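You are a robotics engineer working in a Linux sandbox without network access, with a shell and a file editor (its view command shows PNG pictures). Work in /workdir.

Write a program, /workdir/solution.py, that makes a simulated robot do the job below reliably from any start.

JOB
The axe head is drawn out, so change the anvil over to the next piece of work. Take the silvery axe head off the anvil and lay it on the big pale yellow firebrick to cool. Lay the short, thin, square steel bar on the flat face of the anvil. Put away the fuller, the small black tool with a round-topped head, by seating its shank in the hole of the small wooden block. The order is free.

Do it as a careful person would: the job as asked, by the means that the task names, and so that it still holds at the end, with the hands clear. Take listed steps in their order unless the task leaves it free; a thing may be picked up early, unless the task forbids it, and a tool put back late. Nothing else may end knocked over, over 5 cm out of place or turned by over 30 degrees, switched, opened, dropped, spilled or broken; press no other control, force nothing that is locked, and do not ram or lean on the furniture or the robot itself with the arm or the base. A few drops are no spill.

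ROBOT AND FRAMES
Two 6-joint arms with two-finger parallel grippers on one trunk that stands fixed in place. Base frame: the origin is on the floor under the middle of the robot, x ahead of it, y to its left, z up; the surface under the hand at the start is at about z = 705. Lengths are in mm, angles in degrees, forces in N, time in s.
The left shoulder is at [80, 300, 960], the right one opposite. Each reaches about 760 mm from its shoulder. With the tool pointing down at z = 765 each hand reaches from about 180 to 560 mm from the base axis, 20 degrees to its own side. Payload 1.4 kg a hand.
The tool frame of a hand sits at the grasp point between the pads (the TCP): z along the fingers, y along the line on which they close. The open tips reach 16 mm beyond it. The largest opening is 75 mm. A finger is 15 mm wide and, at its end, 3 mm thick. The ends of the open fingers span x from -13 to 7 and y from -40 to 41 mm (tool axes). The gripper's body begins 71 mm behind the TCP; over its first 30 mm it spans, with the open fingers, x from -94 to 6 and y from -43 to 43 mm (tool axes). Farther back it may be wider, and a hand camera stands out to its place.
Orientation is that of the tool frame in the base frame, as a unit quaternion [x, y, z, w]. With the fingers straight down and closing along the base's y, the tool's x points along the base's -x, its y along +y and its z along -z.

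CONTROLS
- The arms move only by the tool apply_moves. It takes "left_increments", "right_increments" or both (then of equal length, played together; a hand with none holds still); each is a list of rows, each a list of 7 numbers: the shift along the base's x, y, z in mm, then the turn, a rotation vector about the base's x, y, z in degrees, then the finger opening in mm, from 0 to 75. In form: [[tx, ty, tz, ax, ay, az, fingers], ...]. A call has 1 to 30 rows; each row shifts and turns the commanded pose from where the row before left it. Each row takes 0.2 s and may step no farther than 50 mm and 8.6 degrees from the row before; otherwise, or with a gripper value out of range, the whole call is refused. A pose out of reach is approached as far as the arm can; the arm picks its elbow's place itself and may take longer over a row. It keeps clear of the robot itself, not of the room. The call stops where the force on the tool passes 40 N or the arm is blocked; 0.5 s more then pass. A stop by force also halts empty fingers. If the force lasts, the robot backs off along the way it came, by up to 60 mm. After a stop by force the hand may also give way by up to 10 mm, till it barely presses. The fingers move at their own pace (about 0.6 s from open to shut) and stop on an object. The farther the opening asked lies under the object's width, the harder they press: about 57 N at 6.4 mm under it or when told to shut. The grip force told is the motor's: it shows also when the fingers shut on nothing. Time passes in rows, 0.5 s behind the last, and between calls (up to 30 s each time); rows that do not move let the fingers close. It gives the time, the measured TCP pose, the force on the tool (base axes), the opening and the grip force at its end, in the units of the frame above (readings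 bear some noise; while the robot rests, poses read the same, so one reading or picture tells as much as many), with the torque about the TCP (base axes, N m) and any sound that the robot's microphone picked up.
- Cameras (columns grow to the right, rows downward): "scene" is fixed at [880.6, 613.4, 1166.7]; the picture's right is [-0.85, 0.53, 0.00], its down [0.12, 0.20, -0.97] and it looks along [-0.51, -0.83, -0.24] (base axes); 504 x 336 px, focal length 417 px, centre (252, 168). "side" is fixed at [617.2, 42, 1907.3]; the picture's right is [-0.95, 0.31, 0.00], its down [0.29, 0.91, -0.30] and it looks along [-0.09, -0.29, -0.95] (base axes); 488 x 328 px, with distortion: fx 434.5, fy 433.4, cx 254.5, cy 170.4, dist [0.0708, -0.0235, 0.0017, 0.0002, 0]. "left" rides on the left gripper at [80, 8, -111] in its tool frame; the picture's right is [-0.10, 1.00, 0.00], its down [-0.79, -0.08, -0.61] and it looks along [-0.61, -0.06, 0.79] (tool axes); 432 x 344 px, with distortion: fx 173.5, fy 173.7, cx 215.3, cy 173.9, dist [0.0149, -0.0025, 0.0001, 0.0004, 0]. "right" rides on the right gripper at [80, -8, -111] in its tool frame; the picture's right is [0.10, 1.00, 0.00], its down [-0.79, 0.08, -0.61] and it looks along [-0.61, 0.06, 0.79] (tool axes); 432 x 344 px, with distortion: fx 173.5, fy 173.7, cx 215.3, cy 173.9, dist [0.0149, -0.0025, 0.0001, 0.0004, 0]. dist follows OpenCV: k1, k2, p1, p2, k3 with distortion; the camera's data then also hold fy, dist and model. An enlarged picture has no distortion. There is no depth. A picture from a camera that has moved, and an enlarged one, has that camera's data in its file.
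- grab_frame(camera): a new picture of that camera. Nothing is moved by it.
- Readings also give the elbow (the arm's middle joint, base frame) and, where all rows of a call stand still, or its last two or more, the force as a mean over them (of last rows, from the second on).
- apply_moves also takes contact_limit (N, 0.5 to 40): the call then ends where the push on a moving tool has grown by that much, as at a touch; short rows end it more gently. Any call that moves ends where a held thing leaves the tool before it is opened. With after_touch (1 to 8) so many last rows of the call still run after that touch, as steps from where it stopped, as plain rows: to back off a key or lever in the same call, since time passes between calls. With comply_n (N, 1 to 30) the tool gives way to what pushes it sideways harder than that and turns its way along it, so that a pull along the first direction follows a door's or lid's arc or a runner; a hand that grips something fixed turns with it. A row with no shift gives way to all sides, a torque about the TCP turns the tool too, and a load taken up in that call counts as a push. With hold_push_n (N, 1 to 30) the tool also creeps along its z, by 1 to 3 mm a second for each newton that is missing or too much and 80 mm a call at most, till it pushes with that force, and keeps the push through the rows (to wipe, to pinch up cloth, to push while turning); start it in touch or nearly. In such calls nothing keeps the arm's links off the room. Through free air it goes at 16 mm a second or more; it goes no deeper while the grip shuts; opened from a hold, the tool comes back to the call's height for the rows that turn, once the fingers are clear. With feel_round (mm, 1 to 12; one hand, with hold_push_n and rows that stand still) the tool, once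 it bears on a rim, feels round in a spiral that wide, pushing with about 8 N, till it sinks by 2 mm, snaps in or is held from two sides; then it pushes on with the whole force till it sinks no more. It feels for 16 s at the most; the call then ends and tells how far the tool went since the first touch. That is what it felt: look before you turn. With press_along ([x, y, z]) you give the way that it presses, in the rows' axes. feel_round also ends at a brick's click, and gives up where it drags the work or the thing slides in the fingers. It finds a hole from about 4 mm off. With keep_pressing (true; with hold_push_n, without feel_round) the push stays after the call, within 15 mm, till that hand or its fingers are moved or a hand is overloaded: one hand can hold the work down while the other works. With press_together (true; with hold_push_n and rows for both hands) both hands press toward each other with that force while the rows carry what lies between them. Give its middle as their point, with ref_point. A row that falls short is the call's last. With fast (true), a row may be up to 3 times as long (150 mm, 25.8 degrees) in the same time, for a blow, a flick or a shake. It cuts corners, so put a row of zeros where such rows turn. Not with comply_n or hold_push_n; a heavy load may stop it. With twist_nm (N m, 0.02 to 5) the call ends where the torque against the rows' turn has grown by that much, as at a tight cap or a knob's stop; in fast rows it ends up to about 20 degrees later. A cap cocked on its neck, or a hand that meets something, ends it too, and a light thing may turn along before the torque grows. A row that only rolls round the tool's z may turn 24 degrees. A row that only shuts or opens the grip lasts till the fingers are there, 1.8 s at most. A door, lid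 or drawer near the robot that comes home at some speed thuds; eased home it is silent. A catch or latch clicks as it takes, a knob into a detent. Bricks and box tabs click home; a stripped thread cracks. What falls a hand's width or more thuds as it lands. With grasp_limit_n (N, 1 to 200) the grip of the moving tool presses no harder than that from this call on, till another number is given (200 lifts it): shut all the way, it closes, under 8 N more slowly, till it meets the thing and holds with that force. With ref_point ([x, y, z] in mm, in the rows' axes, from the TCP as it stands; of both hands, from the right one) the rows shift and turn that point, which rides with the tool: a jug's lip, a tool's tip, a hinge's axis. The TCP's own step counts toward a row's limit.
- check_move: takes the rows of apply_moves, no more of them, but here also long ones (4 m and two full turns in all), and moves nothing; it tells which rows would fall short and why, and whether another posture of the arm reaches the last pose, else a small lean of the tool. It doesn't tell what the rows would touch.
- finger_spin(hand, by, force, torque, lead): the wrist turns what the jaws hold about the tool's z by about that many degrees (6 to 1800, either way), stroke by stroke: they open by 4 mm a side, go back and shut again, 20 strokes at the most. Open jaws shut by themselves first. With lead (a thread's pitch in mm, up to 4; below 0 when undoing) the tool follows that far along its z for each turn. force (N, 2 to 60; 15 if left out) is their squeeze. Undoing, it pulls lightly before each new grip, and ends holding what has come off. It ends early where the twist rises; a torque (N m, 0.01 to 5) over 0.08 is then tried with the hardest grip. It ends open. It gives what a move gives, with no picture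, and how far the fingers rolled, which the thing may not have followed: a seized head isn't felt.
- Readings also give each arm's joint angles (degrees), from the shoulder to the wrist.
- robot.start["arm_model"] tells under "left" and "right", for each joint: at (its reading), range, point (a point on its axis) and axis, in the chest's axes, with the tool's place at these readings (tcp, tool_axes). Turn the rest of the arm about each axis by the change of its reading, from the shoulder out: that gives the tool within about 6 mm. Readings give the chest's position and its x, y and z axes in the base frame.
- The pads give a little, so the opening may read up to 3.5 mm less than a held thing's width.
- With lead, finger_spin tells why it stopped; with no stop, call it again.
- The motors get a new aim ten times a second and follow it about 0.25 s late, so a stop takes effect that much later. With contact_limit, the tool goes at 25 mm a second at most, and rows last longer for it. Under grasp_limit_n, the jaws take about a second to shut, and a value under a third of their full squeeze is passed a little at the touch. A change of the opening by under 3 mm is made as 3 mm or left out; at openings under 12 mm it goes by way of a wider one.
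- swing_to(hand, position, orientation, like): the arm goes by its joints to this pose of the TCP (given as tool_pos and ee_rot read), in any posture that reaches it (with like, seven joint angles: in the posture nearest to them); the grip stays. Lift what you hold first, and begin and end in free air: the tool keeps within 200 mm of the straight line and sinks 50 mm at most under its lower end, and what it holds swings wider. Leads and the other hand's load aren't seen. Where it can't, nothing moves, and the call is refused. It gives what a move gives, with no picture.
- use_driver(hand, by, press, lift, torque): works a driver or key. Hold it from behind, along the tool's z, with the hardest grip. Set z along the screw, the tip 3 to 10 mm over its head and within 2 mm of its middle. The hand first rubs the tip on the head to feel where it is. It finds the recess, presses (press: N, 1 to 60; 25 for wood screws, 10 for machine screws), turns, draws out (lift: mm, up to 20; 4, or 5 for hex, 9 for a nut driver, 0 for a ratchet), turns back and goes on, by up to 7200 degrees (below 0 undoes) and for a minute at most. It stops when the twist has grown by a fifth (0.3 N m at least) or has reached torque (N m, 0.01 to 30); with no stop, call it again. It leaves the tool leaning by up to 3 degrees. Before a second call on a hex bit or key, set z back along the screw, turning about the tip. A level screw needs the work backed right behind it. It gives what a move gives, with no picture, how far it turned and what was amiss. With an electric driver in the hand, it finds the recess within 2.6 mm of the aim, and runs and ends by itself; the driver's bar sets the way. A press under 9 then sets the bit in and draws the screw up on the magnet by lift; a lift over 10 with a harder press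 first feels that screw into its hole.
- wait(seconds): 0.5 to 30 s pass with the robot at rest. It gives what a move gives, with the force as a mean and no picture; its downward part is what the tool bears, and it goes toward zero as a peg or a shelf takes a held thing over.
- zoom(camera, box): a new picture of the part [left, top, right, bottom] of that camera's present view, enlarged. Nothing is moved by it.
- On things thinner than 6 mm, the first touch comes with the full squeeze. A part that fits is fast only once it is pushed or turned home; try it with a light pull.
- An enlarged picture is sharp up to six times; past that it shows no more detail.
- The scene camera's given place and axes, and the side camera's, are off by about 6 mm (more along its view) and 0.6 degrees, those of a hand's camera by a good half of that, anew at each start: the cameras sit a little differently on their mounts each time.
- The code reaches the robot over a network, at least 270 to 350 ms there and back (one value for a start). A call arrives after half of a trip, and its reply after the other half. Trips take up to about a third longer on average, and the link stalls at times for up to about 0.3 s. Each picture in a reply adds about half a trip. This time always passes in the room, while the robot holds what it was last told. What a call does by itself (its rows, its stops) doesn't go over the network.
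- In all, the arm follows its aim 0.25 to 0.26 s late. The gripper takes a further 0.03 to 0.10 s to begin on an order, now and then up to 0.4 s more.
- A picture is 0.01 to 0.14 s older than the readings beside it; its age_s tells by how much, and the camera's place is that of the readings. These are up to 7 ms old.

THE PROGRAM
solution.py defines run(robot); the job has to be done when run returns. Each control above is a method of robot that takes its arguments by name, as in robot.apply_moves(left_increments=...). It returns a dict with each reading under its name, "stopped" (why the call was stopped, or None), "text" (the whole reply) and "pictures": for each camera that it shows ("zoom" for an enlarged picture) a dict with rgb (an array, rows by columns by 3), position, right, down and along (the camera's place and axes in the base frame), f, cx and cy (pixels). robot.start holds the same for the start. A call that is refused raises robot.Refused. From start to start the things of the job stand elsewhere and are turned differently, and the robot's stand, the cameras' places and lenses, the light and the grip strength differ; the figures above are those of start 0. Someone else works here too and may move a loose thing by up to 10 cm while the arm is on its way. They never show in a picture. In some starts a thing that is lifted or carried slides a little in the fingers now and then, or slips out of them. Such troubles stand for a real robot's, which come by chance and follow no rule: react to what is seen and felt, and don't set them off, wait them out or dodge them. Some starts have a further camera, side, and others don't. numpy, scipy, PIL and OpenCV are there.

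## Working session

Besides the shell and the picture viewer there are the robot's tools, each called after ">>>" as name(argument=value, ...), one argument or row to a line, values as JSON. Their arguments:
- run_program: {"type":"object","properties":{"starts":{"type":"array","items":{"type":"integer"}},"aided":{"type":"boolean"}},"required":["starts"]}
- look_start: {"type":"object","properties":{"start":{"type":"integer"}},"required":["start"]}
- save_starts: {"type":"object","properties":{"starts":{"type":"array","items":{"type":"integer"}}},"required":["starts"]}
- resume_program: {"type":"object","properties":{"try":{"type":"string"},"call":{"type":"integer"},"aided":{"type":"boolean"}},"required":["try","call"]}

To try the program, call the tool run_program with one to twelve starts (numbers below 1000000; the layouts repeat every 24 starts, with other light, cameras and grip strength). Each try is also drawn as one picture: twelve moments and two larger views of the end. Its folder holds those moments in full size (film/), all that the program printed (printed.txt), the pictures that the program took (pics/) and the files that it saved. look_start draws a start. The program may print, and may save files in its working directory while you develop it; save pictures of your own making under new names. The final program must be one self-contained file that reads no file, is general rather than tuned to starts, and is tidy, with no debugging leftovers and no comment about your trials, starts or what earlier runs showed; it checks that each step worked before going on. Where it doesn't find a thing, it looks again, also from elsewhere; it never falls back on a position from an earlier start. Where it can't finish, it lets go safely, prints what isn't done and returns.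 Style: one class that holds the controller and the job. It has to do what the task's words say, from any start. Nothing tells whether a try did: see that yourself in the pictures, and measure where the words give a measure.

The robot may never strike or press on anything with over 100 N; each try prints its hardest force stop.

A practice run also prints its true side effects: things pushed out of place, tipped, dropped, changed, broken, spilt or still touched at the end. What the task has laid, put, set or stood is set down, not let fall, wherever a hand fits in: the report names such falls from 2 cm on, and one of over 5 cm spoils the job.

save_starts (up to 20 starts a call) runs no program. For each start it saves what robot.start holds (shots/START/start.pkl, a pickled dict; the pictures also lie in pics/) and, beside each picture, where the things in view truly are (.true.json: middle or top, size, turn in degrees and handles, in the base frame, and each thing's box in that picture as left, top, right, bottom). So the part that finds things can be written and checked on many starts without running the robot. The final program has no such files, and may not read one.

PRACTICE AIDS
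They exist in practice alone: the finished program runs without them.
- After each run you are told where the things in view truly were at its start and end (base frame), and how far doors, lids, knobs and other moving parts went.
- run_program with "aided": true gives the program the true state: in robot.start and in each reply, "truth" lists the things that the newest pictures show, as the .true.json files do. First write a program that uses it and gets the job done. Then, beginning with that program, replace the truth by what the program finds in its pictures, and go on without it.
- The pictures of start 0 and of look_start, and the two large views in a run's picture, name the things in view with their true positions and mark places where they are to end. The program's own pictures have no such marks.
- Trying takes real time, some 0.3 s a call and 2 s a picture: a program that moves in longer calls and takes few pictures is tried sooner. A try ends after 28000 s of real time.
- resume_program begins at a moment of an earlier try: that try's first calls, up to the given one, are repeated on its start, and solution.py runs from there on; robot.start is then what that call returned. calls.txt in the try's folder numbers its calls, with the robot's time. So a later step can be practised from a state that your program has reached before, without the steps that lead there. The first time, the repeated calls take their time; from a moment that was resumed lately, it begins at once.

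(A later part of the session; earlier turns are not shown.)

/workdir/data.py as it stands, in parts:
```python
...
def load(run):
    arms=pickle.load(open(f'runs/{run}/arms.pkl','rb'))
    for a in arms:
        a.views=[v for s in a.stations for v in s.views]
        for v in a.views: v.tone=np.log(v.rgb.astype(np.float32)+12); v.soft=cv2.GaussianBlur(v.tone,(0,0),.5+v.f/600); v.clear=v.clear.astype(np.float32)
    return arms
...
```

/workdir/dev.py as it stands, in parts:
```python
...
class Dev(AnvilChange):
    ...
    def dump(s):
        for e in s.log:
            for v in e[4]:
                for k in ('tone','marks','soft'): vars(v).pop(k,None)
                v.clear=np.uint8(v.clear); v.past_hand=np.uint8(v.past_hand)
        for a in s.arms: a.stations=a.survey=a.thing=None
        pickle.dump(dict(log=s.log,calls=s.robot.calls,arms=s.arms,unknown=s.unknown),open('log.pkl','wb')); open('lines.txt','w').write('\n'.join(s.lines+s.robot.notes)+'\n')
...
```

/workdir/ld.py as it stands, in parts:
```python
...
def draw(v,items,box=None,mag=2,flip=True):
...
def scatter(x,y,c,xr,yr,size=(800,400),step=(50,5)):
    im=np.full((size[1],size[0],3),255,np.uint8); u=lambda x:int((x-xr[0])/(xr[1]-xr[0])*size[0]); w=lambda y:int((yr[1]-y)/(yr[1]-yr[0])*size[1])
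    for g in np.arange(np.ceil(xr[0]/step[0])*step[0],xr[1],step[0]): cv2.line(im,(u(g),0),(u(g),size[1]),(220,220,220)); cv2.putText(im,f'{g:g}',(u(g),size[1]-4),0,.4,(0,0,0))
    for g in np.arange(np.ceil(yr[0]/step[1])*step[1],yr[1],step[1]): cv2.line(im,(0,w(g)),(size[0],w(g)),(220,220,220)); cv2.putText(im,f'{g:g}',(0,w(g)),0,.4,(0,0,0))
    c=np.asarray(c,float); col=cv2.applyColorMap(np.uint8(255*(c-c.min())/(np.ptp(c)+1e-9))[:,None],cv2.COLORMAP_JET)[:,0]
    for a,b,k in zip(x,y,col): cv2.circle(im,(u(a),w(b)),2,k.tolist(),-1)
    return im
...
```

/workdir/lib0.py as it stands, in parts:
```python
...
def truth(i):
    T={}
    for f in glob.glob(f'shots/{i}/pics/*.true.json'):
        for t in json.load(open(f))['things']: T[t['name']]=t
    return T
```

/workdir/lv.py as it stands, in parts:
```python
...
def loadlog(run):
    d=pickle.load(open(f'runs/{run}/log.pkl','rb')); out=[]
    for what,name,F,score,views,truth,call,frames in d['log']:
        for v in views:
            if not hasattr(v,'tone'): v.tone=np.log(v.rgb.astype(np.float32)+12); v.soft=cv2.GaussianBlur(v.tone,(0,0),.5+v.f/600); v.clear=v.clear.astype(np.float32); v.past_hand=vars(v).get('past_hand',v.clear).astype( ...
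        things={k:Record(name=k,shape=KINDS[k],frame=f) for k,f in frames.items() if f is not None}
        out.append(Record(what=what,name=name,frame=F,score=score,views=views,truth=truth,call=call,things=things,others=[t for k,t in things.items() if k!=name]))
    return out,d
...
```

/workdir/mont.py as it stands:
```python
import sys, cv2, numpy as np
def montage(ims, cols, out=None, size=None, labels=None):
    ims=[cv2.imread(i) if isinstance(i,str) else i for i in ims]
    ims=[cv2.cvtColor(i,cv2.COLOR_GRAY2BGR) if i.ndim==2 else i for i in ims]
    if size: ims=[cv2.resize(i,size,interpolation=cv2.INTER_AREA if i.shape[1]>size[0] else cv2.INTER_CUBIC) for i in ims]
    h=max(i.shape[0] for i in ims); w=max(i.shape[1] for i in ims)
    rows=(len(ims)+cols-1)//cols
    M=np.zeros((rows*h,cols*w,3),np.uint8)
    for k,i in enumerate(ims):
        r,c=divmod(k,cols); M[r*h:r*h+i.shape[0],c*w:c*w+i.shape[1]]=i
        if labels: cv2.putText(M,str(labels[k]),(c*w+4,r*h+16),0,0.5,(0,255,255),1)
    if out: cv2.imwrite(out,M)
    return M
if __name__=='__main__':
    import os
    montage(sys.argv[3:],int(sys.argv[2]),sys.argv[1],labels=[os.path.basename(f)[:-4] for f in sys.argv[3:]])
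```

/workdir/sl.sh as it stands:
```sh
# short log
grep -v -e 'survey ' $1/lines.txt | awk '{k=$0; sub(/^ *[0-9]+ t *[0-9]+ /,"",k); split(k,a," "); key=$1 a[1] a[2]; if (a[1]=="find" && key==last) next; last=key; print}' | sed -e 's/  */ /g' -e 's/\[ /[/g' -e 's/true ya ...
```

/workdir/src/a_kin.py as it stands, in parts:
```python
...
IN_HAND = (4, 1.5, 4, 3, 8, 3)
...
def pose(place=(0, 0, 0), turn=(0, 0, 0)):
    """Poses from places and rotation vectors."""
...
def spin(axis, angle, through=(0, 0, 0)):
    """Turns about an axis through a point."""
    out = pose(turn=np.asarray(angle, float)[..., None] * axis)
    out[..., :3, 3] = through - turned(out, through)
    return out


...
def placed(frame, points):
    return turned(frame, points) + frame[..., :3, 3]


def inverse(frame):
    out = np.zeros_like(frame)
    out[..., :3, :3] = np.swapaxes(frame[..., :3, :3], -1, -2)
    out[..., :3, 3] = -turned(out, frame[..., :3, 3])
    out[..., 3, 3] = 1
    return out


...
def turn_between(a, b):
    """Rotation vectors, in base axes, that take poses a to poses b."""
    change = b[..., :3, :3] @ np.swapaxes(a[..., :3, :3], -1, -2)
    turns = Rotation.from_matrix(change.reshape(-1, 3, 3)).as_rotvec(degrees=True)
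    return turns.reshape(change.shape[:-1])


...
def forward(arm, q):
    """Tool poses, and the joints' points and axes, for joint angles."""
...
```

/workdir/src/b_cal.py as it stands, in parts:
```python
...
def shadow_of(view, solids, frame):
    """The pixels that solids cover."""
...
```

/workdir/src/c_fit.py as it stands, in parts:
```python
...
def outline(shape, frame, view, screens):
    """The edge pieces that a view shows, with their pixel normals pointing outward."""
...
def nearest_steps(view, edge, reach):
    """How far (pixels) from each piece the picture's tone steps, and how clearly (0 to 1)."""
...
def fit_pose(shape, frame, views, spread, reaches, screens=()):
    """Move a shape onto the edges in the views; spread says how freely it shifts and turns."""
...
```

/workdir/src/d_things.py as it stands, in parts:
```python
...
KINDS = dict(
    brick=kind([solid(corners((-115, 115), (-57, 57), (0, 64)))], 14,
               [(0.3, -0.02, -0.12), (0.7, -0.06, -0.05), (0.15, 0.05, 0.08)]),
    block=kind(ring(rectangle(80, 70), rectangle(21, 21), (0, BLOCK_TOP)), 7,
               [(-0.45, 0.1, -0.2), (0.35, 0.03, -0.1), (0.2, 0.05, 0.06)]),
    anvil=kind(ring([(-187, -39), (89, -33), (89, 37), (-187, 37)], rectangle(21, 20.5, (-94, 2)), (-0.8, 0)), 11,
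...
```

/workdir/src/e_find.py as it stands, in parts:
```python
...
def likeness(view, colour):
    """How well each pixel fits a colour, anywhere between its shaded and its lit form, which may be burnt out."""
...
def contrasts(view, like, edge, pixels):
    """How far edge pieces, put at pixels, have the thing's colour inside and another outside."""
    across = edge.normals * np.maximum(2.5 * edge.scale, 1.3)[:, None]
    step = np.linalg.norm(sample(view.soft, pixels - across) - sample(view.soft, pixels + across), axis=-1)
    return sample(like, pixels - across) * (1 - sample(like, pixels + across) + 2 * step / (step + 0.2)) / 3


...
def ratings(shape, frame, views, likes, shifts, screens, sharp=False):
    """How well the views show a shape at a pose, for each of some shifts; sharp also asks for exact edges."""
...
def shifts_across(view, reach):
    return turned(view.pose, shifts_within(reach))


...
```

```bash
cd /workdir; ls runs/*/log.pkl | tr '\n' ' '; cat ld.py | head -40; sh sl.sh runs/016_start8 170 | grep -v 'miss False' | grep -E 'held|grasp|laid|STOP' | head -90
```

```text
runs/005_start1/log.pkl runs/005_start5/log.pkl runs/006_start0/log.pkl runs/006_start1/log.pkl runs/006_start10/log.pkl runs/006_start11/log.pkl runs/006_start12/log.pkl runs/006_start2/log.pkl runs/006_start3/log.pkl runs/006_start4/log.pkl runs/006_start6/log.pkl runs/006_start7/log.pkl runs/006_start8/log.pkl runs/006_start9/log.pkl runs/007_start0/log.pkl runs/011_start13/log.pkl runs/011_start2/log.pkl runs/012_start13/log.pkl runs/012_start14/log.pkl runs/012_start2/log.pkl runs/013_start1/log.pkl runs/013_start14/log.pkl runs/013_start2/log.pkl runs/015_start1/log.pkl runs/015_start3/log.pkl runs/015_start4/log.pkl runs/015_start6/log.pkl runs/016_start3/log.pkl runs/016_start5/log.pkl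 runs/016_start7/log.pkl runs/016_start8/log.pkl import pickle,sys,time,glob
for f in sorted(glob.glob('src/[a-f]_*.py')): exec(compile(open(f).read(),f,'exec'))
np.set_printoptions(precision=2,suppress=True,linewidth=190)
from mont import montage
def draw(v,items,box=None,mag=2,flip=True):
    im=cv2.resize(v.rgb[...,::-1],None,fx=mag,fy=mag,interpolation=cv2.INTER_CUBIC); im=np.uint8(255*(im/255.)**0.7); P=[]
    for sh,F in items:
        e=outline(sh,F,v,()); P.append(e.pixels)
        for p,r,rim in zip(e.pixels,e.runs,e.rim):
            a=((p-r*.3+.5)*mag-.5)*8; b=((p+r*.3+.5)*mag-.5)*8
            cv2.line(im,tuple(np.int32(a).tolist()),tuple(np.int32(b).tolist()),(0,255,0) if rim else (0,200,255),1,cv2.LINE_AA,3)
    if box and len(P[0]):
        c=(P[0].min(0)+P[0].max(0))/2*mag; h=(P[0].max(0)-P[0].min(0)).max()*mag*box/2
        M=np.array([[1,0,h-c[0]],[0,1,h-c[1]]])*(200/h); im=cv2.warpAffine(im,M,(400,400),flags=cv2.INTER_LINEAR)
    return im[::-1,::-1].copy() if flip else im
def describe(F): return f'{F[:3,3]} yaw {np.degrees(np.arctan2(F[1,0],F[0,0])):.1f} tilt {np.degrees(np.arccos(np.clip(F[2,2],-1,1))):.1f}'
def scatter(x,y,c,xr,yr,size=(800,400),step=(50,5)):
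    im=np.full((size[1],size[0],3),255,np.uint8); u=lambda x:int((x-xr[0])/(xr[1]-xr[0])*size[0]); w=lambda y:int((yr[1]-y)/(yr[1]-yr[0])*size[1])
    for g in np.arange(np.ceil(xr[0]/step[0])*step[0],xr[1],step[0]): cv2.line(im,(u(g),0),(u(g),size[1]),(220,220,220)); cv2.putText(im,f'{g:g}',(u(g),size[1]-4),0,.4,(0,0,0))
    for g in np.arange(np.ceil(yr[0]/step[1])*step[1],yr[1],step[1]): cv2.line(im,(0,w(g)),(size[0],w(g)),(220,220,220)); cv2.putText(im,f'{g:g}',(0,w(g)),0,.4,(0,0,0))
    c=np.asarray(c,float); col=cv2.applyColorMap(np.uint8(255*(c-c.min())/(np.ptp(c)+1e-9))[:,None],cv2.COLORMAP_JET)[:,0]
    for a,b,k in zip(x,y,col): cv2.circle(im,(u(a),w(b)),2,k.tolist(),-1)
    return im
def ortho(v,F,xs,ys,z,res,g=20):
    gx,gy=np.meshgrid(np.arange(*xs,res),np.arange(ys[1],ys[0],-res)); P=placed(F,np.stack([gx,gy,np.full_like(gx,z)],-1))
    im=sample(v.rgb,project(v,P))[...,::-1].copy(); im=np.uint8(255*(im/255.)**0.8)
    for x in range(-400,401,g):
        for y in range(-400,401,g): cv2.circle(im,(int((x-xs[0])/res),int((ys[1]-y)/res)),1,(0,255,0),-1)
        if xs[0]<x<xs[1] and x%(2*g)==0: u=int((x-xs[0])/res); cv2.putText(im,str(x),(u-10,12),0,0.4,(0,255,255),1)
        if ys[0]<x<ys[1] and x%(2*g)==0: w=int((ys[1]-x)/res); cv2.putText(im,str(x),(2,w+4),0,0.4,(0,255,255),1)
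    return im
 80 t 218 grasp axe [716.4 -331.2 920. ] y 12 t 0 s 0.00 gaps [74.9, 74.9]
 84 t 227 held axe [710.1 -331.9 941.4] y 11 t 4 s 0.48 err [7.1 2.1 -1.6] T -170 t 4 ch [-2.6 -0.1 -0.8] [-0.2 0.3 1.1]
 88 t 241 held axe [480.4 -149.7 860.7] y 45 t 1 s 0.77 err [3.4 8.3 -3.3] T -135 t 3 ch [6.1 0.3 5.8] [0.6 0.6 -0.7]
 96 t 279 laid axe [492.5 -144. 780.7] y 46 t 6 s 0.00 gaps [29.1, 74.9]
174 t 491 grasp bar [576. -450.6 705.2] y 135 t 1 s 0.00 gaps [23.4, 74.9]
178 t 499 held bar [573.9 -451.4 738.6] y 135 t 4 s 0.44 err [-2.1 1.6 1.6] T -45 t 1 ch [-6.9 -0.4 -1.5] [-1. 4.4 0.2]
181 t 508 held bar [676.7 -335.6 1008.8] y 167 t 15 s 0.72 err [4.7 1.4 -5.2] T -13 t 16 ch [1.3 -0.3 8.4] [-0.6 -3.1 1. ]
187 t 537 laid bar [672.7 -329.6 926.2] y 179 t 13 s 0.00 gaps [11.2, 74.9]
214 t 647 grasp fuller [639.1 28.8 736.1] y 72 t 121 s 0.00 gaps [74.9, 74.9]
 STOP 217 'stopped in row 12 (left hand): the held thing left the tool; the commanded pose is now the'
234 t 732 grasp fuller [645.6 26.8 735.3] y 71 t 115 s 0.00 gaps [74.9, 74.6]
 STOP 237 'stopped in row 13 (left hand): the arm was blocked; the commanded pose is now the measured'
239 t 742 held fuller [632.9 33.5 739.3] y 71 t 119 s 0.66 err [6.9 1.5 6.3] T 161 t 122 ch [1.5 1.4 2.5] [-0.2 -0. 0.1]
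 STOP 240 'stopped in row 9 (left hand): the held thing left the tool; the commanded pose is now the '
257 t 825 grasp fuller [647.7 48.3 729.9] y 64 t 90 s 0.00 gaps [74.9, 74.9]
261 t 833 held fuller [654.3 48.7 756.5] y 65 t 90 s 0.75 err [8.3 2.7 6.5] T -35 t 89 ch [-1.1 1.2 2.5] [-0.6 0.6 -0.2]
264 t 846 held fuller [402.8 2. 821.8] y 60 t 86 s 0.71 err [3.8 1. 4.8] T -38 t 84 ch [2.1 0.1 0.3] [-0.1 -2.7 1. ]
269 t 868 laid fuller [410.5 -4.8 731.2] y 60 t 87 s 0.00 gaps [74.9, 43.7]
282 t 934 grasp fuller [423.9 -10.3 732.5] y 60 t 122 s 0.00 gaps [74.9, 74.9]
286 t 943 held fuller [426.8 -10.1 762.4] y 61 t 124 s 0.76 err [4.8 0.9 7.4] T 150 t 120 ch [1.6 1.6 -0.6] [-0.7 2.5 -0.6]
 STOP 287 'stopped in row 10 (left hand): the held thing left the tool; the commanded pose is now the'
305 t1033 grasp fuller [406.4 0.6 726. ] y 41 t 90 s 0.00 gaps [74.9, 74.9]
309 t1041 held fuller [402.6 -4.4 747.7] y 41 t 91 s 0.70 err [-0.4 0.6 -0.3] T -131 t 90 ch [0.6 -0.5 0.5] [0.3 -0.8 -0.7]
312 t1051 held fuller [333.7 -46.8 809.2] y -120 t 48 s 0.57 err [-10.3 5.2 -0.8] T -41 t 91 ch [5. 0. -10.4] [-0.3 42.1 0.2]
317 t1073 laid fuller [401.1 5.4 724.8] y -120 t 90 s 0.00 gaps [43.7, 74.9]
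332 t1148 grasp fuller [416.5 0.3 735.6] y -120 t 122 s 0.00 gaps [74.9, 74.9]
336 t1158 held fuller [429. -9.2 760.2] y -120 t 108 s 0.50 err [12. -4.2 -1.8] T -31 t 121 ch [-4.8 0. 8.4] [-0. 14.2 0. ]
338 t1163 held fuller [402.3 3.4 808.2] y -119 t 90 s 0.70 err [12.3 -3.6 -3.8] T -30 t 103 ch [-1.8 -0.4 1.7] [-0.3 -0.1 -0.1]
343 t1185 laid fuller [404.9 -2.4 722. ] y -120 t 92 s 0.00 gaps [74.9, 43.7]
356 t1249 grasp fuller [394.7 6.8 736.5] y -120 t 122 s 0.00 gaps [74.9, 74.9]
360 t1259 held fuller [396.1 6.6 765.9] y -121 t 121 s 0.78 err [4.1 1.6 5.9] T -31 t 121 ch [-0.9 1.7 -0.9] [0.7 1.6 0.7]
362 t1266 held fuller [401.4 1.2 818.7] y -120 t 91 s 0.73 err [5.4 2.2 5.7] T -2 t 91 ch [0.8 -0.3 0.5] [-0.2 0.1 -0.2]
368 t1290 laid fuller [402.1 -0.1 729.7] y -120 t 91 s 0.00 gaps [74.9, 43.7]
383 t1348 grasp fuller [396.2 1.9 723.4] y -120 t 91 s 0.00 gaps [74.9, 74.9]
387 t1357 held fuller [395.6 1.6 753. ] y -121 t 90 s 0.67 err [-2.4 2.6 -2. ] T -110 t 90 ch [0.1 0.5 0.2] [-0.1 -0.5 0.1]
 STOP 388 'stopped in row 17 (right hand): the held thing left the tool; the commanded pose is now th'
406 t1448 grasp fuller [433.8 57.6 730.5] y 133 t 90 s 0.00 gaps [74.9, 74.9]
410 t1458 held fuller [439.2 56.1 762.3] y 44 t 90 s 0.82 err [4.2 0.1 5.3] T -148 t 90 ch [-0.6 1.4 0.9] [0.7 -0.3 0.9]
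420 t1478 held fuller [345.5 -50.8 832.2] y 31 t 2 s 0.71 err [3.5 0.2 8.2] T 120 t 3 ch [1.8 -1.6 0. ] [-0.7 -0.5 -1.3]
425 t1499 laid fuller [404.9 -0.2 746.1] y 30 t 3 s 0.00 gaps [74.9, 39.8]
439 t1560 grasp fuller [400.4 2.9 741.9] y -151 t 0 s 0.00 gaps [74.9, 74.9]
443 t1568 held fuller [394.4 -1.7 766. ] y -151 t 2 s 0.84 err [-2.6 3.3 1. ] T 119 t 1 ch [-0.2 0. 0.1] [-0.4 -1.2 0.1]
447 t1579 held fuller [456.5 -385.4 831.8] y 135 t 10 s 0.55 err [0.5 0.6 -10.2] T 45 t 4 ch [5.1 0.7 10.3] [-0.1 -10.2 -0. ]
450 t1591 held fuller [452.7 -386.4 798.7] y 135 t 8 s 0.69 err [0.7 -0.4 -4.3] T 45 t 7 ch [-4.6 -0.6 -5.8] [0.2 7.2 0.1]
457 t1618 held fuller [454.8 -388.3 785. ] y 135 t 3 s 0.59 err [-0.2 -0.3 -4. ] T 45 t 1 ch [-0.3 0. 0.1] [0.4 3.2 0.5]
460 t1629 held fuller [464. -378.6 780.2] y 136 t 51 s 0.53 err [8. 8.4 -9.8] T 46 t 4 ch [9.6 0.1 10.8] [0.1 -50.4 0.1]
469 t1676 held fuller [467.6 -382.8 790.6] y 135 t 24 s 0.66 err [12.6 9.2 -16.4] T 37 t 41 ch [1.3 0.3 -1.7] [0.4 -16.1 -0.4]
472 t1685 held fuller [468.1 -404.7 812.9] y 129 t 31 s 0.62 err [16.1 6.3 -16.1] T 15 t 49 ch [1.1 0.2 0.2] [0.1 -1.5 -0. ]
481 t1727 held fuller [387. -5.3 816.2] y 120 t 26 s 0.66 err [-2. 0.7 -0.8] T 31 t 26 ch [-13.7 -0.5 1.2] [-0.4 64.1 -0.1]
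486 t1748 held fuller [453.7 -388. 783. ] y 135 t 0 s 0.61 err [-0.3 0. -4. ] T 46 t 4 ch [3.8 0.2 8.6] [0.4 -0.6 0.5]
492 t1773 held fuller [456.7 -387. 780.8] y 135 t 2 s 0.59 err [-0.3 -0. -5.2] T 46 t 6 ch [-1.8 -0.4 4. ] [-0.1 1.4 -0. ]
496 t1788 held fuller [455.8 -386.5 786.7] y 135 t 7 s 0.62 err [0.8 0.5 -4.3] T 46 t 7 ch [3.2 -0.1 -2.5] [0.1 -6.5 -0.3]
500 t1801 held fuller [454. -387.1 785.4] y 136 t 3 s 0.60 err [-1. -1.1 -3.6] T 46 t 1 ch [-0.7 0. 0.1] [0.1 3.3 0.1]
509 t1839 held fuller [473.9 -366.4 800.3] y 135 t 47 s 0.60 err [20.9 20.6 12.3] T 45 t 5 ch [-4.8 -0. -4.7] [0. -48.3 -0. ]
 STOP 515 'rm can: row 1 (row 1: joint 4 at its end (1 is at the shoulder); short by 4.0 mm and 2.0 d'
517 t1870 held fuller [440.1 -408.3 788.3] y 135 t 24 s 0.37 err [2.1 0.7 -3.7] T 38 t 33 ch [14.6 0.3 4.4] [0.1 29.1 0.1]
 STOP 518 'rm can: row 1 (row 1: joint 4 at its end (1 is at the shoulder); short by 11.0 mm and 1.0 '
520 t1874 held fuller [430.8 -415.5 795.2] y 136 t 51 s 0.38 err [-3.2 -4.5 3.2] T 38 t 34 ch [8.2 0.3 2.6] [0.2 55.9 0.3]
 STOP 521 'rm can: row 1 (row 1: joint 4 at its end (1 is at the shoulder); short by 12.0 mm and 2.0 '
523 t1877 held fuller [432.3 -419.4 804.6] y 136 t 51 s 0.41 err [-2.7 -3.4 1.6] T 38 t 35 ch [7.4 -0.1 3.1] [-0.2 55.4 0.8]
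 STOP 524 'rm can: row 1 (row 1: joint 4 at its end (1 is at the shoulder); short by 9.0 mm and 2.0 d'
 STOP 526 'rm can: row 1 (row 1: joint 4 at its end (1 is at the shoulder); short by 12.0 mm and 2.0 '
528 t1884 held fuller [434.4 -422.2 818.5] y 138 t 20 s 0.32 err [3.4 0.8 -2.5] T 38 t 38 ch [15.6 -1.6 -1.4] [-1.1 -36.5 -0.9]
 STOP 529 'rm can: row 1 (row 1: joint 4 at its end (1 is at the shoulder); short by 12.0 mm and 2.0 '
531 t1888 held fuller [428.5 -426.9 829.1] y 140 t 29 s 0.51 err [2.5 0.1 -1.9] T 39 t 39 ch [10.6 -0.5 -2.3] [-0.4 -27.5 -1.1]
 STOP 532 'rm can: row 1 (row 1: joint 4 at its end (1 is at the shoulder); short by 12.0 mm and 2.0 '
 STOP 534 'rm can: row 1 (row 1: joint 4 at its end (1 is at the shoulder); short by 12.0 mm and 2.0 '
 STOP 536 'rm can: row 1 (row 1: joint 4 at its end (1 is at the shoulder); short by 11.0 mm and 2.0 '
537 t1897 laid fuller [423.8 -440.4 860.2] y 143 t 33 s 0.00 gaps [43.7, 74.9]
 STOP 540 'rm can: row 1 (row 1: joint 4 at its end (1 is at the shoulder); short by 11.0 mm and 2.0 '
```

```bash
cd /workdir; cat > h3.py <<'EOF'
# cache of held views:  python h3.py
exec(open('lv.py').read().split("if __name__")[0])
NAMES=dict(bar='short square bar',fuller='bottom fuller',axe='axe head forging')
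out=[]
for p in sorted(glob.glob('runs/*/log.pkl')):
    r=p.split('/')[1]
    if r<'011': continue
    log,d=loadlog(r); prev=None
    for e in log:
        if e.what=='grasp': prev=None
        if e.what!='held': continue
        v=e.views[0]; T=e.truth.get(NAMES[e.name])
        best=None
        for a in d['arms']:
            tool=v.pose@inverse(v.mount@pose(a.error[12:15],a.error[15:]))
            k=np.linalg.norm(forward(a,v.q)[0][:3,3]-tool[:3,3])
            if best is None or k<best[0]: best=(k,tool,a.name)
        tool=best[1]
        H=inverse(tool)@e.frame
        out.append(Record(run=r,call=e.call,name=e.name,hand=best[2],tool=tool,held=H,prior=prev,score=e.score,truth=T,
            view=Record(rgb=v.rgb,f=v.f,centre=v.centre,pose=inverse(tool)@v.pose,clear=np.uint8(v.past_hand),bench=v.bench)))
        prev=H
pickle.dump(out,open('held.pkl','wb')); print(len(out),{n:sum(o.name==n for o in out) for n in NAMES})
print(out[-1].truth)
EOF
python h3.py; python lv.py 016_start8 312:held 336:held 443:held 447:held 450:held 457:held 460:held 509:held
```

```text
298 {'bar': 36, 'fuller': 233, 'axe': 29}
{'name': 'bottom fuller', 'centre': [426.0, -427.0, 831.0], 'size': [40.0, 44.0, 70.0], 'yaw': 39.0, 'tilt': 39, 'foot_top_z': [787.0, 876.0]}
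```

View /workdir/pics/a.png

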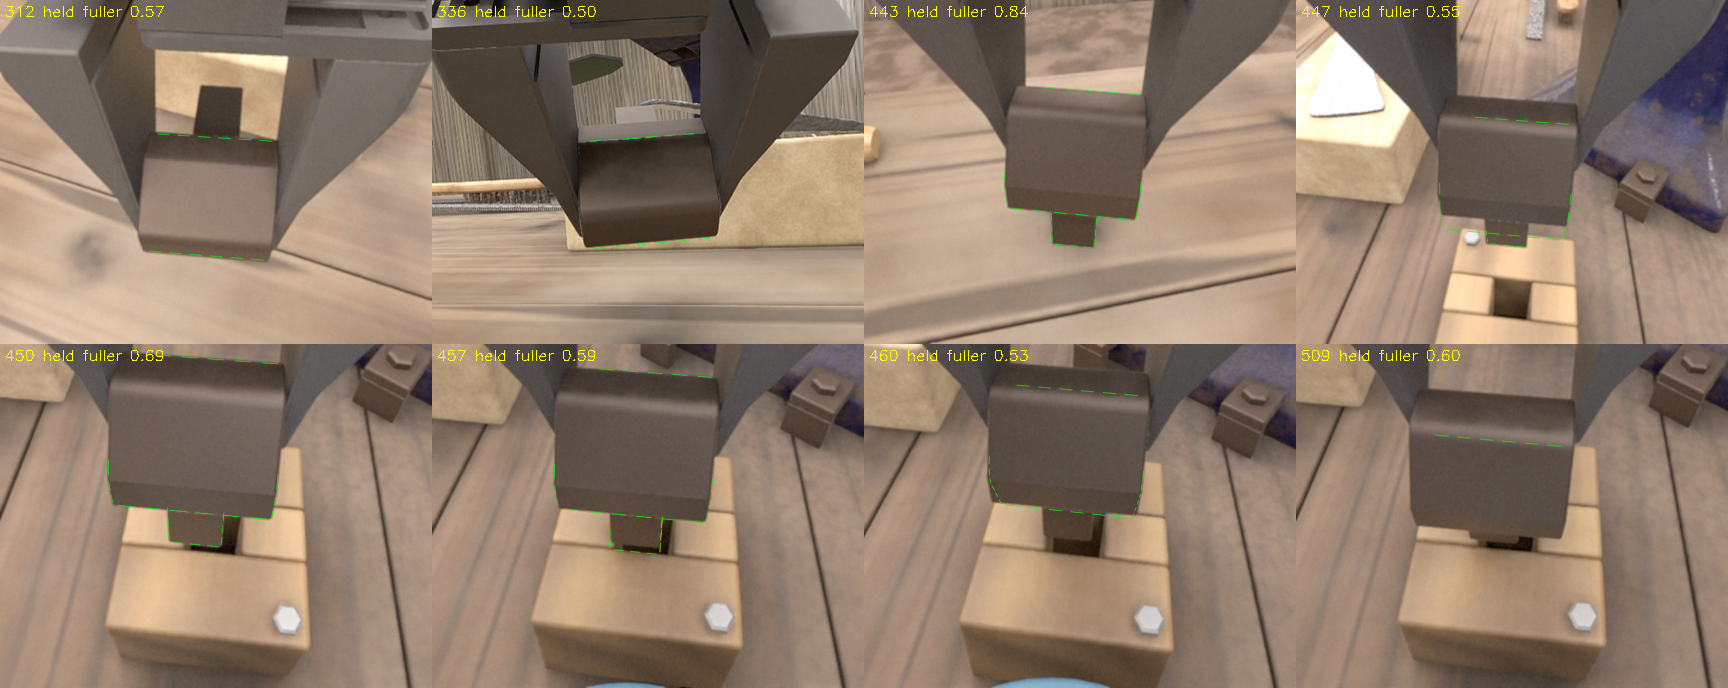

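```bash
cd /workdir; cat > h4.py <<'EOF'
# candidates for held views
exec(open('ld.py').read())
H=pickle.load(open('held.pkl','rb')); part=int(sys.argv[1]); out=[]
def tilt(F): return np.degrees(np.arccos(np.clip(F[2,2],-1,1)))
for o in H[part::2]:
    v=o.view; v.tone=np.log(v.rgb.astype(np.float32)+12); v.soft=cv2.GaussianBlur(v.tone,(0,0),.5+v.f/600); v.clear=v.clear.astype(np.float32)
    sh=KINDS[o.name]; like=likeness(v,sh.colour); shifts=shifts_across(v,12)*(X+Z); C=[]
    base=o.held
    for turn in range(-88,89,8):
        F=spin(Y,turn)@base; sc=ratings(sh,F,[v],[like],shifts,())
        for k in range(2):
            G=fit_pose(sh,pose(shifts[sc.argmax()])@F,[v],IN_HAND,(6,5,4,3,2)); sc[np.linalg.norm(shifts-shifts[sc.argmax()],axis=1)<7]=-1
            e=outline(sh,G,v,())
            if not e.rim.any(): continue
            sup=contrasts(v,like,e,e.pixels[None])[0]; gap,cl=nearest_steps(v,e,2); sup=np.sqrt(sup*cl/(1+(gap/(0.6*e.scale+0.7))**2))
            L=np.linalg.norm(e.runs,axis=1)*e.rim/e.scale; W=o.tool@G
            C.append(Record(G=G,score=ratings(sh,G,[v],[like],np.zeros((1,3)),(),True)[0],L=L.sum(),mean=(L*sup).sum()/L.sum(),tilt=tilt(W),c=placed(W,sh.middle)))
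    out.append(Record(run=o.run,call=o.call,name=o.name,truth=o.truth,held=o.held,prior=o.prior,C=C,tool=o.tool))
    for k in('tone','soft'): vars(v).pop(k)
pickle.dump(out,open(f'cand{part}.pkl','wb'))
EOF
(OMP_NUM_THREADS=1 python h4.py 0 & OMP_NUM_THREADS=1 python h4.py 1; wait)
```

```text
(no output)
```

```bash
cd /workdir; cat > h5.py <<'EOF'
exec(open('ld.py').read())
D=pickle.load(open('cand0.pkl','rb'))+pickle.load(open('cand1.pkl','rb')); D.sort(key=lambda o:(o.run,o.call))
def ok(o,c):
    T=o.truth; t=c.tilt
    if o.name=='bar':
        x=(o.tool@c.G)[:3,0]; 
    return abs(t-T['tilt'])<8 and np.linalg.norm(c.c-T['centre']-[2,1,0])<13
def test(f,verbose=False,names=('fuller',)):
    bad=0; n=0; M=[]
    for o in D:
        if o.name not in names or not o.truth: continue
        good=[c for c in o.C if ok(o,c)]
        if not good: 
            if verbose: print('nogood',o.run,o.call)
            continue
        ref=max(good,key=f); n+=1
        wrong=[c for c in o.C if np.linalg.norm(turn_between(ref.G,c.G))>16]
        w=max(wrong,key=f); M.append(f(w)/f(ref))
        if M[-1]>.95 and verbose: print(o.run,o.call,f'ref s {ref.score:.2f} m {ref.mean:.2f} L {ref.L:.0f} | wrong s {w.score:.2f} m {w.mean:.2f} L {w.L:.0f} turn {turn_between(ref.G,w.G)[1]:.0f} ok {ok(o,w)}')
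    M=np.array(M); return n,(M>1).sum(),(M>.9).sum(),(M>.8).sum(),np.percentile(M,[50,90,97])
for names in (('fuller',),('axe',),('bar',)):
  print(names)
  for nm,f in dict(score=lambda c:c.score,ev25=lambda c:(c.score-.25)*c.L,ev0=lambda c:c.score*c.L,sq=lambda c:c.score*c.L**.5,q=lambda c:c.score*c.L**.3,m3=lambda c:(c.mean-.3)*c.L,m4=lambda c:(c.mean-.4)*c.L,m45=lambda c:(c.mean-.45)*c.L,s35=lambda c:(c.score-.35)*c.L).items(): print(' ',nm,test(f,names=names))
test(lambda c:c.score*c.L**.5,True)
EOF
python h5.py
```

```text
('fuller',)
  score (231, np.int64(40), np.int64(74), np.int64(182), array([0.86, 1.06, 1.25]))
  ev25 (231, np.int64(17), np.int64(32), np.int64(56), array([0.69, 0.96, 1.12]))
  ev0 (231, np.int64(23), np.int64(50), np.int64(103), array([0.79, 1.  , 1.13]))
  sq (231, np.int64(15), np.int64(46), np.int64(131), array([0.82, 0.97, 1.05]))
  q (231, np.int64(14), np.int64(46), np.int64(140), array([0.83, 0.97, 1.1 ]))
  m3 (231, np.int64(10), np.int64(24), np.int64(40), array([0.67, 0.9 , 1.02]))
  m4 (231, np.int64(11), np.int64(15), np.int64(25), array([0.56, 0.82, 1.13]))
  m45 (231, np.int64(9), np.int64(13), np.int64(18), array([0.48, 0.79, 1.19]))
  s35 (231, np.int64(10), np.int64(25), np.int64(42), array([0.61, 0.91, 1.17]))
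('axe',)
  score (29, np.int64(4), np.int64(4), np.int64(6), array([0.52, 1.04, 1.54]))
  ev25 (29, np.int64(4), np.int64(4), np.int64(4), array([0.24, 1.07, 3.59]))
  ev0 (29, np.int64(7), np.int64(10), np.int64(12), array([0.67, 1.25, 1.34]))
  sq (29, np.int64(6), np.int64(7), np.int64(7), array([0.66, 1.13, 1.48]))
  q (29, np.int64(4), np.int64(6), np.int64(7), array([0.61, 1.07, 1.56]))
  m3 (29, np.int64(4), np.int64(4), np.int64(5), array([0.27, 1.42, 3.53]))
  m4 (29, np.int64(3), np.int64(4), np.int64(5), array([ 0.01,  1.08, 15.72]))
  m45 (29, np.int64(3), np.int64(3), np.int64(3), array([-0.17,  0.85,  2.34]))
  s35 (29, np.int64(3), np.int64(4), np.int64(4), array([-0.04,  0.98,  3.59]))
('bar',)
  score (36, np.int64(4), np.int64(4), np.int64(15), array([0.76, 0.96, 1.16]))
  ev25 (36, np.int64(4), np.int64(4), np.int64(9), array([0.61, 0.96, 1.44]))
  ev0 (36, np.int64(12), np.int64(16), np.int64(24), array([0.86, 1.33, 1.74]))
  sq (36, np.int64(5), np.int64(7), np.int64(14), array([0.76, 1.05, 1.21]))
  q (36, np.int64(3), np.int64(6), np.int64(14), array([0.76, 0.97, 1.19]))
  m3 (36, np.int64(5), np.int64(6), np.int64(13), array([0.7 , 1.2 , 7.06]))
  m4 (36, np.int64(3), np.int64(3), np.int64(7), array([0.59, 0.85, 1.23]))
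  m45 (36, np.int64(2), np.int64(2), np.int64(4), array([0.48, 0.81, 1.27]))
  s35 (36, np.int64(2), np.int64(2), np.int64(4), array([0.47, 0.79, 0.99]))
012_start13 70 ref s 0.30 m 0.31 L 169 | wrong s 0.31 m 0.31 L 163 turn 29 ok False
nogood 012_start14 275
012_start2 93 ref s 0.63 m 0.63 L 138 | wrong s 0.60 m 0.61 L 145 turn 17 ok False
013_start1 279 ref s 0.60 m 0.60 L 149 | wrong s 0.53 m 0.53 L 185 turn 16 ok False
013_start1 367 ref s 0.61 m 0.61 L 149 | wrong s 0.53 m 0.52 L 178 turn 16 ok False
013_start1 408 ref s 0.60 m 0.60 L 149 | wrong s 0.51 m 0.51 L 193 turn 17 ok False
013_start1 426 ref s 0.56 m 0.57 L 149 | wrong s 0.51 m 0.51 L 186 turn 17 ok False
013_start1 431 ref s 0.60 m 0.60 L 149 | wrong s 0.55 m 0.54 L 179 turn 18 ok False
013_start1 436 ref s 0.62 m 0.62 L 149 | wrong s 0.53 m 0.52 L 186 turn 18 ok False
013_start1 504 ref s 0.59 m 0.59 L 149 | wrong s 0.51 m 0.49 L 186 turn 16 ok False
013_start1 509 ref s 0.62 m 0.62 L 149 | wrong s 0.56 m 0.55 L 185 turn 16 ok False
013_start1 578 ref s 0.59 m 0.59 L 149 | wrong s 0.51 m 0.51 L 193 turn 18 ok False
013_start1 583 ref s 0.56 m 0.56 L 148 | wrong s 0.48 m 0.49 L 200 turn 16 ok False
013_start1 651 ref s 0.61 m 0.61 L 149 | wrong s 0.53 m 0.51 L 186 turn 18 ok False
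013_start1 720 ref s 0.59 m 0.59 L 148 | wrong s 0.53 m 0.53 L 185 turn 16 ok False
013_start1 730 ref s 0.59 m 0.59 L 149 | wrong s 0.54 m 0.52 L 186 turn 17 ok False
013_start14 125 ref s 0.58 m 0.71 L 174 | wrong s 0.60 m 0.61 L 180 turn 21 ok False
015_start3 152 ref s 0.77 m 0.76 L 138 | wrong s 0.73 m 0.73 L 141 turn 19 ok False
015_start6 109 ref s 0.55 m 0.57 L 116 | wrong s 0.46 m 0.46 L 160 turn 27 ok True
015_start6 128 ref s 0.50 m 0.55 L 133 | wrong s 0.58 m 0.60 L 115 turn -19 ok False
016_start5 158 ref s 0.76 m 0.75 L 127 | wrong s 0.64 m 0.63 L 166 turn 22 ok False
016_start8 309 ref s 0.72 m 0.71 L 143 | wrong s 0.63 m 0.65 L 170 turn -16 ok False
016_start8 312 ref s 0.59 m 0.64 L 150 | wrong s 0.73 m 0.77 L 108 turn 31 ok False
nogood 016_start8 336
016_start8 338 ref s 0.46 m 0.50 L 122 | wrong s 0.74 m 0.74 L 104 turn 20 ok False
016_start8 460 ref s 0.43 m 0.49 L 154 | wrong s 0.68 m 0.71 L 115 turn -69 ok False
016_start8 469 ref s 0.64 m 0.64 L 147 | wrong s 0.68 m 0.75 L 124 turn -68 ok False
016_start8 472 ref s 0.48 m 0.50 L 154 | wrong s 0.61 m 0.69 L 123 turn -74 ok False
016_start8 517 ref s 0.41 m 0.48 L 146 | wrong s 0.45 m 0.54 L 132 turn -43 ok False
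016_start8 520 ref s 0.37 m 0.44 L 146 | wrong s 0.48 m 0.51 L 148 turn 18 ok False
016_start8 523 ref s 0.47 m 0.50 L 151 | wrong s 0.47 m 0.52 L 146 turn 33 ok False
016_start8 528 ref s 0.38 m 0.44 L 125 | wrong s 0.42 m 0.50 L 132 turn -30 ok False
016_start8 531 ref s 0.58 m 0.62 L 132 | wrong s 0.58 m 0.61 L 128 turn -18 ok False
```

```bash
cd /workdir; cat > h6.py <<'EOF'
exec(open('h5.py').read().split("for names in")[0])
H={(o.run,o.call):o for o in pickle.load(open('held.pkl','rb'))}; ims=[]
for a in sys.argv[1:]:
    if '_' in a: run=a; continue
    o=H[run,int(a)]; d=[x for x in D if (x.run,x.call)==(run,int(a))][0]; v=o.view
    v.tone=np.log(v.rgb.astype(np.float32)+12); v.soft=cv2.GaussianBlur(v.tone,(0,0),.5+v.f/600); v.clear=v.clear.astype(np.float32)
    good=[c for c in d.C if ok(d,c)] or d.C; ref=max(good,key=lambda c:c.score*c.L**.5); sh=KINDS[o.name]
    ims.append(cv2.resize(draw(v,[(sh,ref.G)]),(432,344))); cv2.putText(ims[-1],f'{run} {a} {ref.score:.2f}',(4,16),0,.5,(0,255,255),1)
    ims.append(cv2.resize(cv2.cvtColor(np.uint8(255*likeness(v,sh.colour)*(.5+.5*v.clear))[::-1,::-1],cv2.COLOR_GRAY2BGR),(432,344)))
    m=cv2.erode(shadow_of(v,sh.parts,ref.G),np.ones((9,9)))*v.clear>0; c=(v.soft[m]-v.bench)@np.array([(0, 1, 0), (1, -1, -1), (0, 0, 1)])
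    print(run,a,'bench',np.exp(v.bench)-12,np.percentile(c,[5,50,95],axis=0).T.ravel())
montage(ims,4,'pics/a.png')
EOF
python h6.py 016_start8 312 338 460 469 015_start6 128 012_start13 70
```

```text
016_start8 312 bench [155.94 122.86  99.35] [-1.19 -0.24 -0.16 -0.05 -0.02  0.02 -0.02  0.05  0.08]
016_start8 338 bench [124.78 100.86  80.91] [-1.   -0.71 -0.19 -0.1  -0.02  0.05 -0.05  0.05  0.12]
016_start8 460 bench [155.94 122.86  99.35] [-1.15 -0.84 -0.24 -0.06 -0.04  0.06 -0.1   0.08  0.11]
016_start8 469 bench [155.94 122.86  99.35] [-1.02 -0.33 -0.18 -0.07 -0.04  0.01  0.04  0.08  0.11]
015_start6 128 bench [108.78  98.07  82.67] [-0.94 -0.53 -0.26 -0.11 -0.01  0.08 -0.09  0.04  0.12]
012_start13 70 bench [132.52 107.49  87.76] [-1.45 -1.06 -0.92 -0.1  -0.05 -0.    0.04  0.1   0.15]
```

View /workdir/pics/a.png

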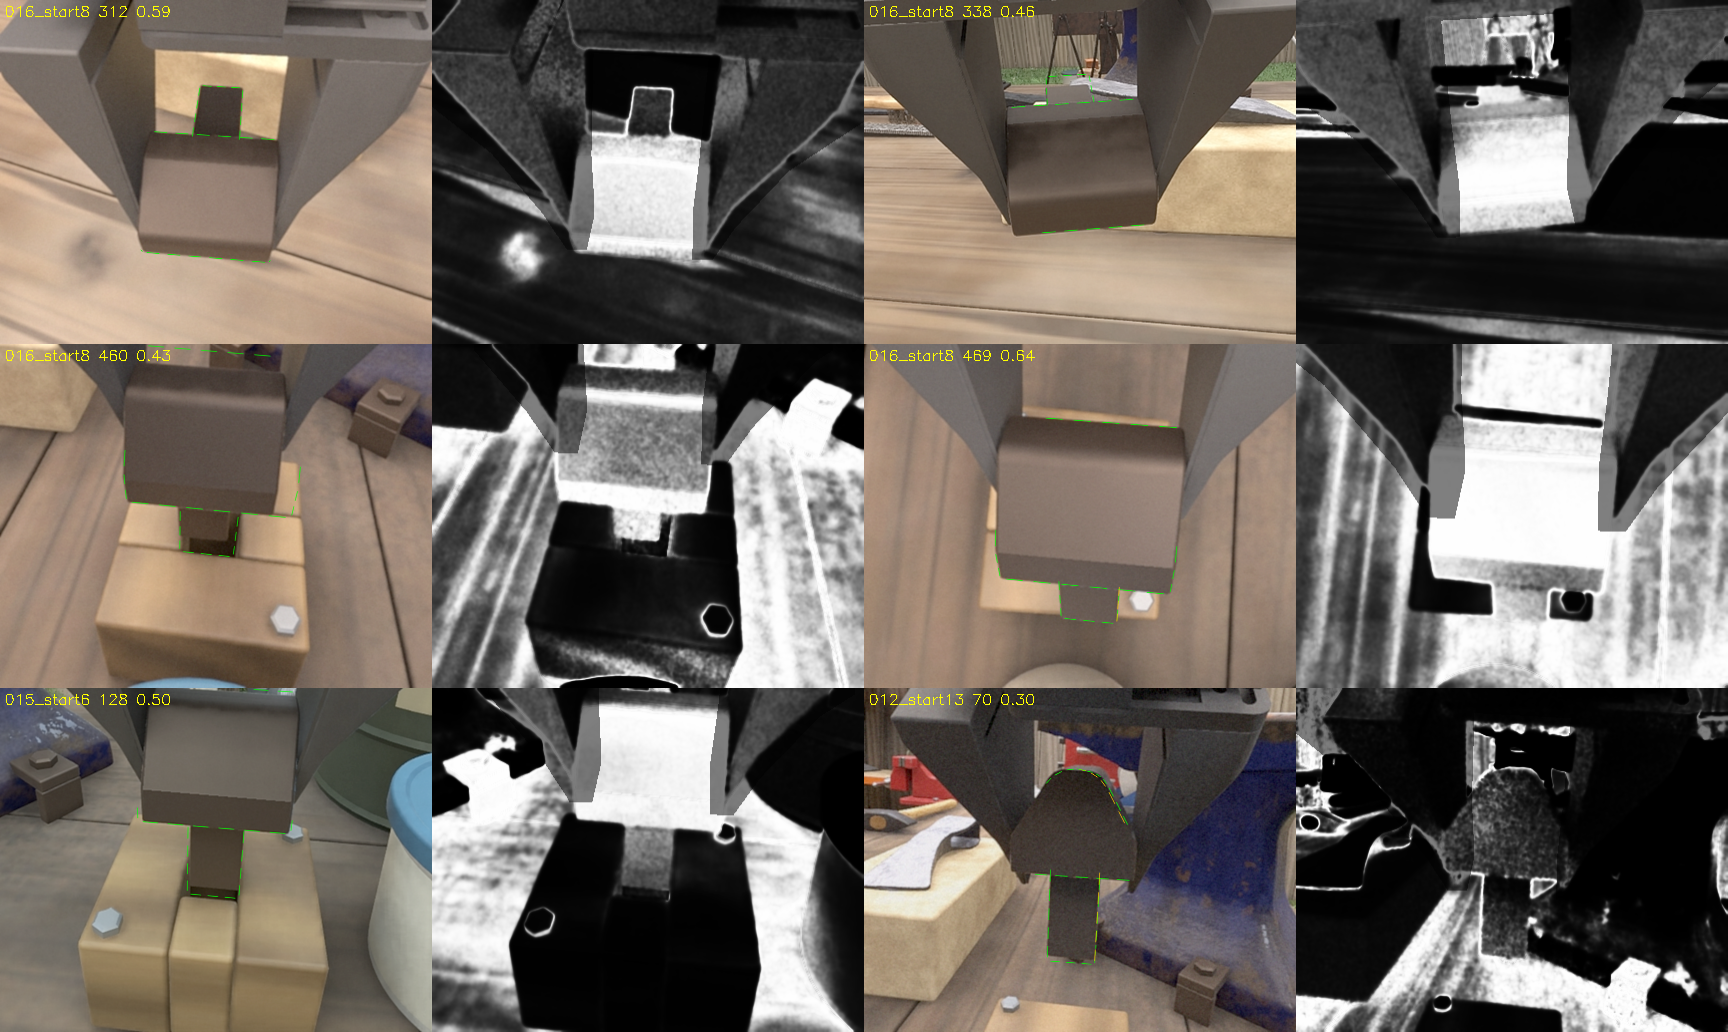

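```bash
cd /workdir; cat > h7.py <<'EOF'
exec(open('h5.py').read().split("for names in")[0])
H={(o.run,o.call):o for o in pickle.load(open('held.pkl','rb'))}
MODELS=dict(old=KINDS['fuller'].colour,a=np.array([(-1.25,0,.03),(-.2,-.04,.08),(.18,.06,.075)]),b=np.array([(-1.35,0,.03),(-.1,-.04,.08),(.25,.08,.1)]),c=None)
cols=[]
for d in D:
    if d.name!='fuller': continue
    o=H[d.run,d.call]; v=o.view; sh=KINDS['fuller']
    v.tone=np.log(v.rgb.astype(np.float32)+12); v.soft=cv2.GaussianBlur(v.tone,(0,0),.5+v.f/600); v.clear=v.clear.astype(np.float32)
    likes={k:likeness(v,m) if m is not None else None for k,m in MODELS.items()}
    for c in d.C:
        e=outline(sh,c.G,v,()); gap,cl=nearest_steps(v,e,2); sharp=cl/(1+(gap/(0.6*e.scale+0.7))**2); L=np.linalg.norm(e.runs,axis=1)*e.rim/e.scale; c.m={}
        for k,like in likes.items():
            if like is None: sup=sharp
            else: sup=np.sqrt(contrasts(v,like,e,e.pixels[None])[0]*sharp)
            c.m[k]=(L*sup).sum()/L.sum()
    good=[c for c in d.C if ok(d,c)]
    if good:
        ref=max(good,key=lambda c:(c.m['b']-.4)*c.L); m=cv2.erode(shadow_of(v,sh.parts,ref.G),np.ones((15,15)))*v.clear>0
        x=(v.soft[m]-v.bench)@np.array([(0, 1, 0), (1, -1, -1), (0, 0, 1)]); cols.append(x[np.random.randint(len(x),size=30)])
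    del H[d.run,d.call]
pickle.dump(D,open('cand.pkl','wb'))
cols=np.concatenate(cols); montage([scatter(cols[:,0],cols[:,k],cols[:,0],(-2,.6),(-.3,.3),step=(.2,.05)) for k in(1,2)],2,'pics/a.png')
for k in MODELS:
    for t in(.3,.4,.5): print(k,t,test(lambda c:(c.m[k]-t)*c.L))
EOF
python h7.py
```

```text
old 0.3 (231, np.int64(10), np.int64(24), np.int64(40), array([0.67, 0.9 , 1.02]))
old 0.4 (231, np.int64(11), np.int64(15), np.int64(25), array([0.56, 0.82, 1.13]))
old 0.5 (231, np.int64(6), np.int64(6), np.int64(18), array([0.37, 0.72, 0.88]))
a 0.3 (231, np.int64(8), np.int64(23), np.int64(43), array([0.67, 0.89, 1.11]))
a 0.4 (231, np.int64(9), np.int64(13), np.int64(25), array([0.59, 0.81, 1.09]))
a 0.5 (231, np.int64(8), np.int64(10), np.int64(22), array([0.51, 0.77, 1.06]))
b 0.3 (231, np.int64(17), np.int64(30), np.int64(49), array([0.67, 0.94, 1.04]))
b 0.4 (231, np.int64(8), np.int64(18), np.int64(33), array([0.58, 0.87, 1.03]))
b 0.5 (231, np.int64(7), np.int64(8), np.int64(11), array([0.5 , 0.69, 0.94]))
c 0.3 (231, np.int64(16), np.int64(23), np.int64(55), array([0.7, 0.9, 1.1]))
c 0.4 (231, np.int64(12), np.int64(22), np.int64(40), array([0.63, 0.89, 1.07]))
c 0.5 (231, np.int64(10), np.int64(17), np.int64(29), array([0.55, 0.84, 1.06]))
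```

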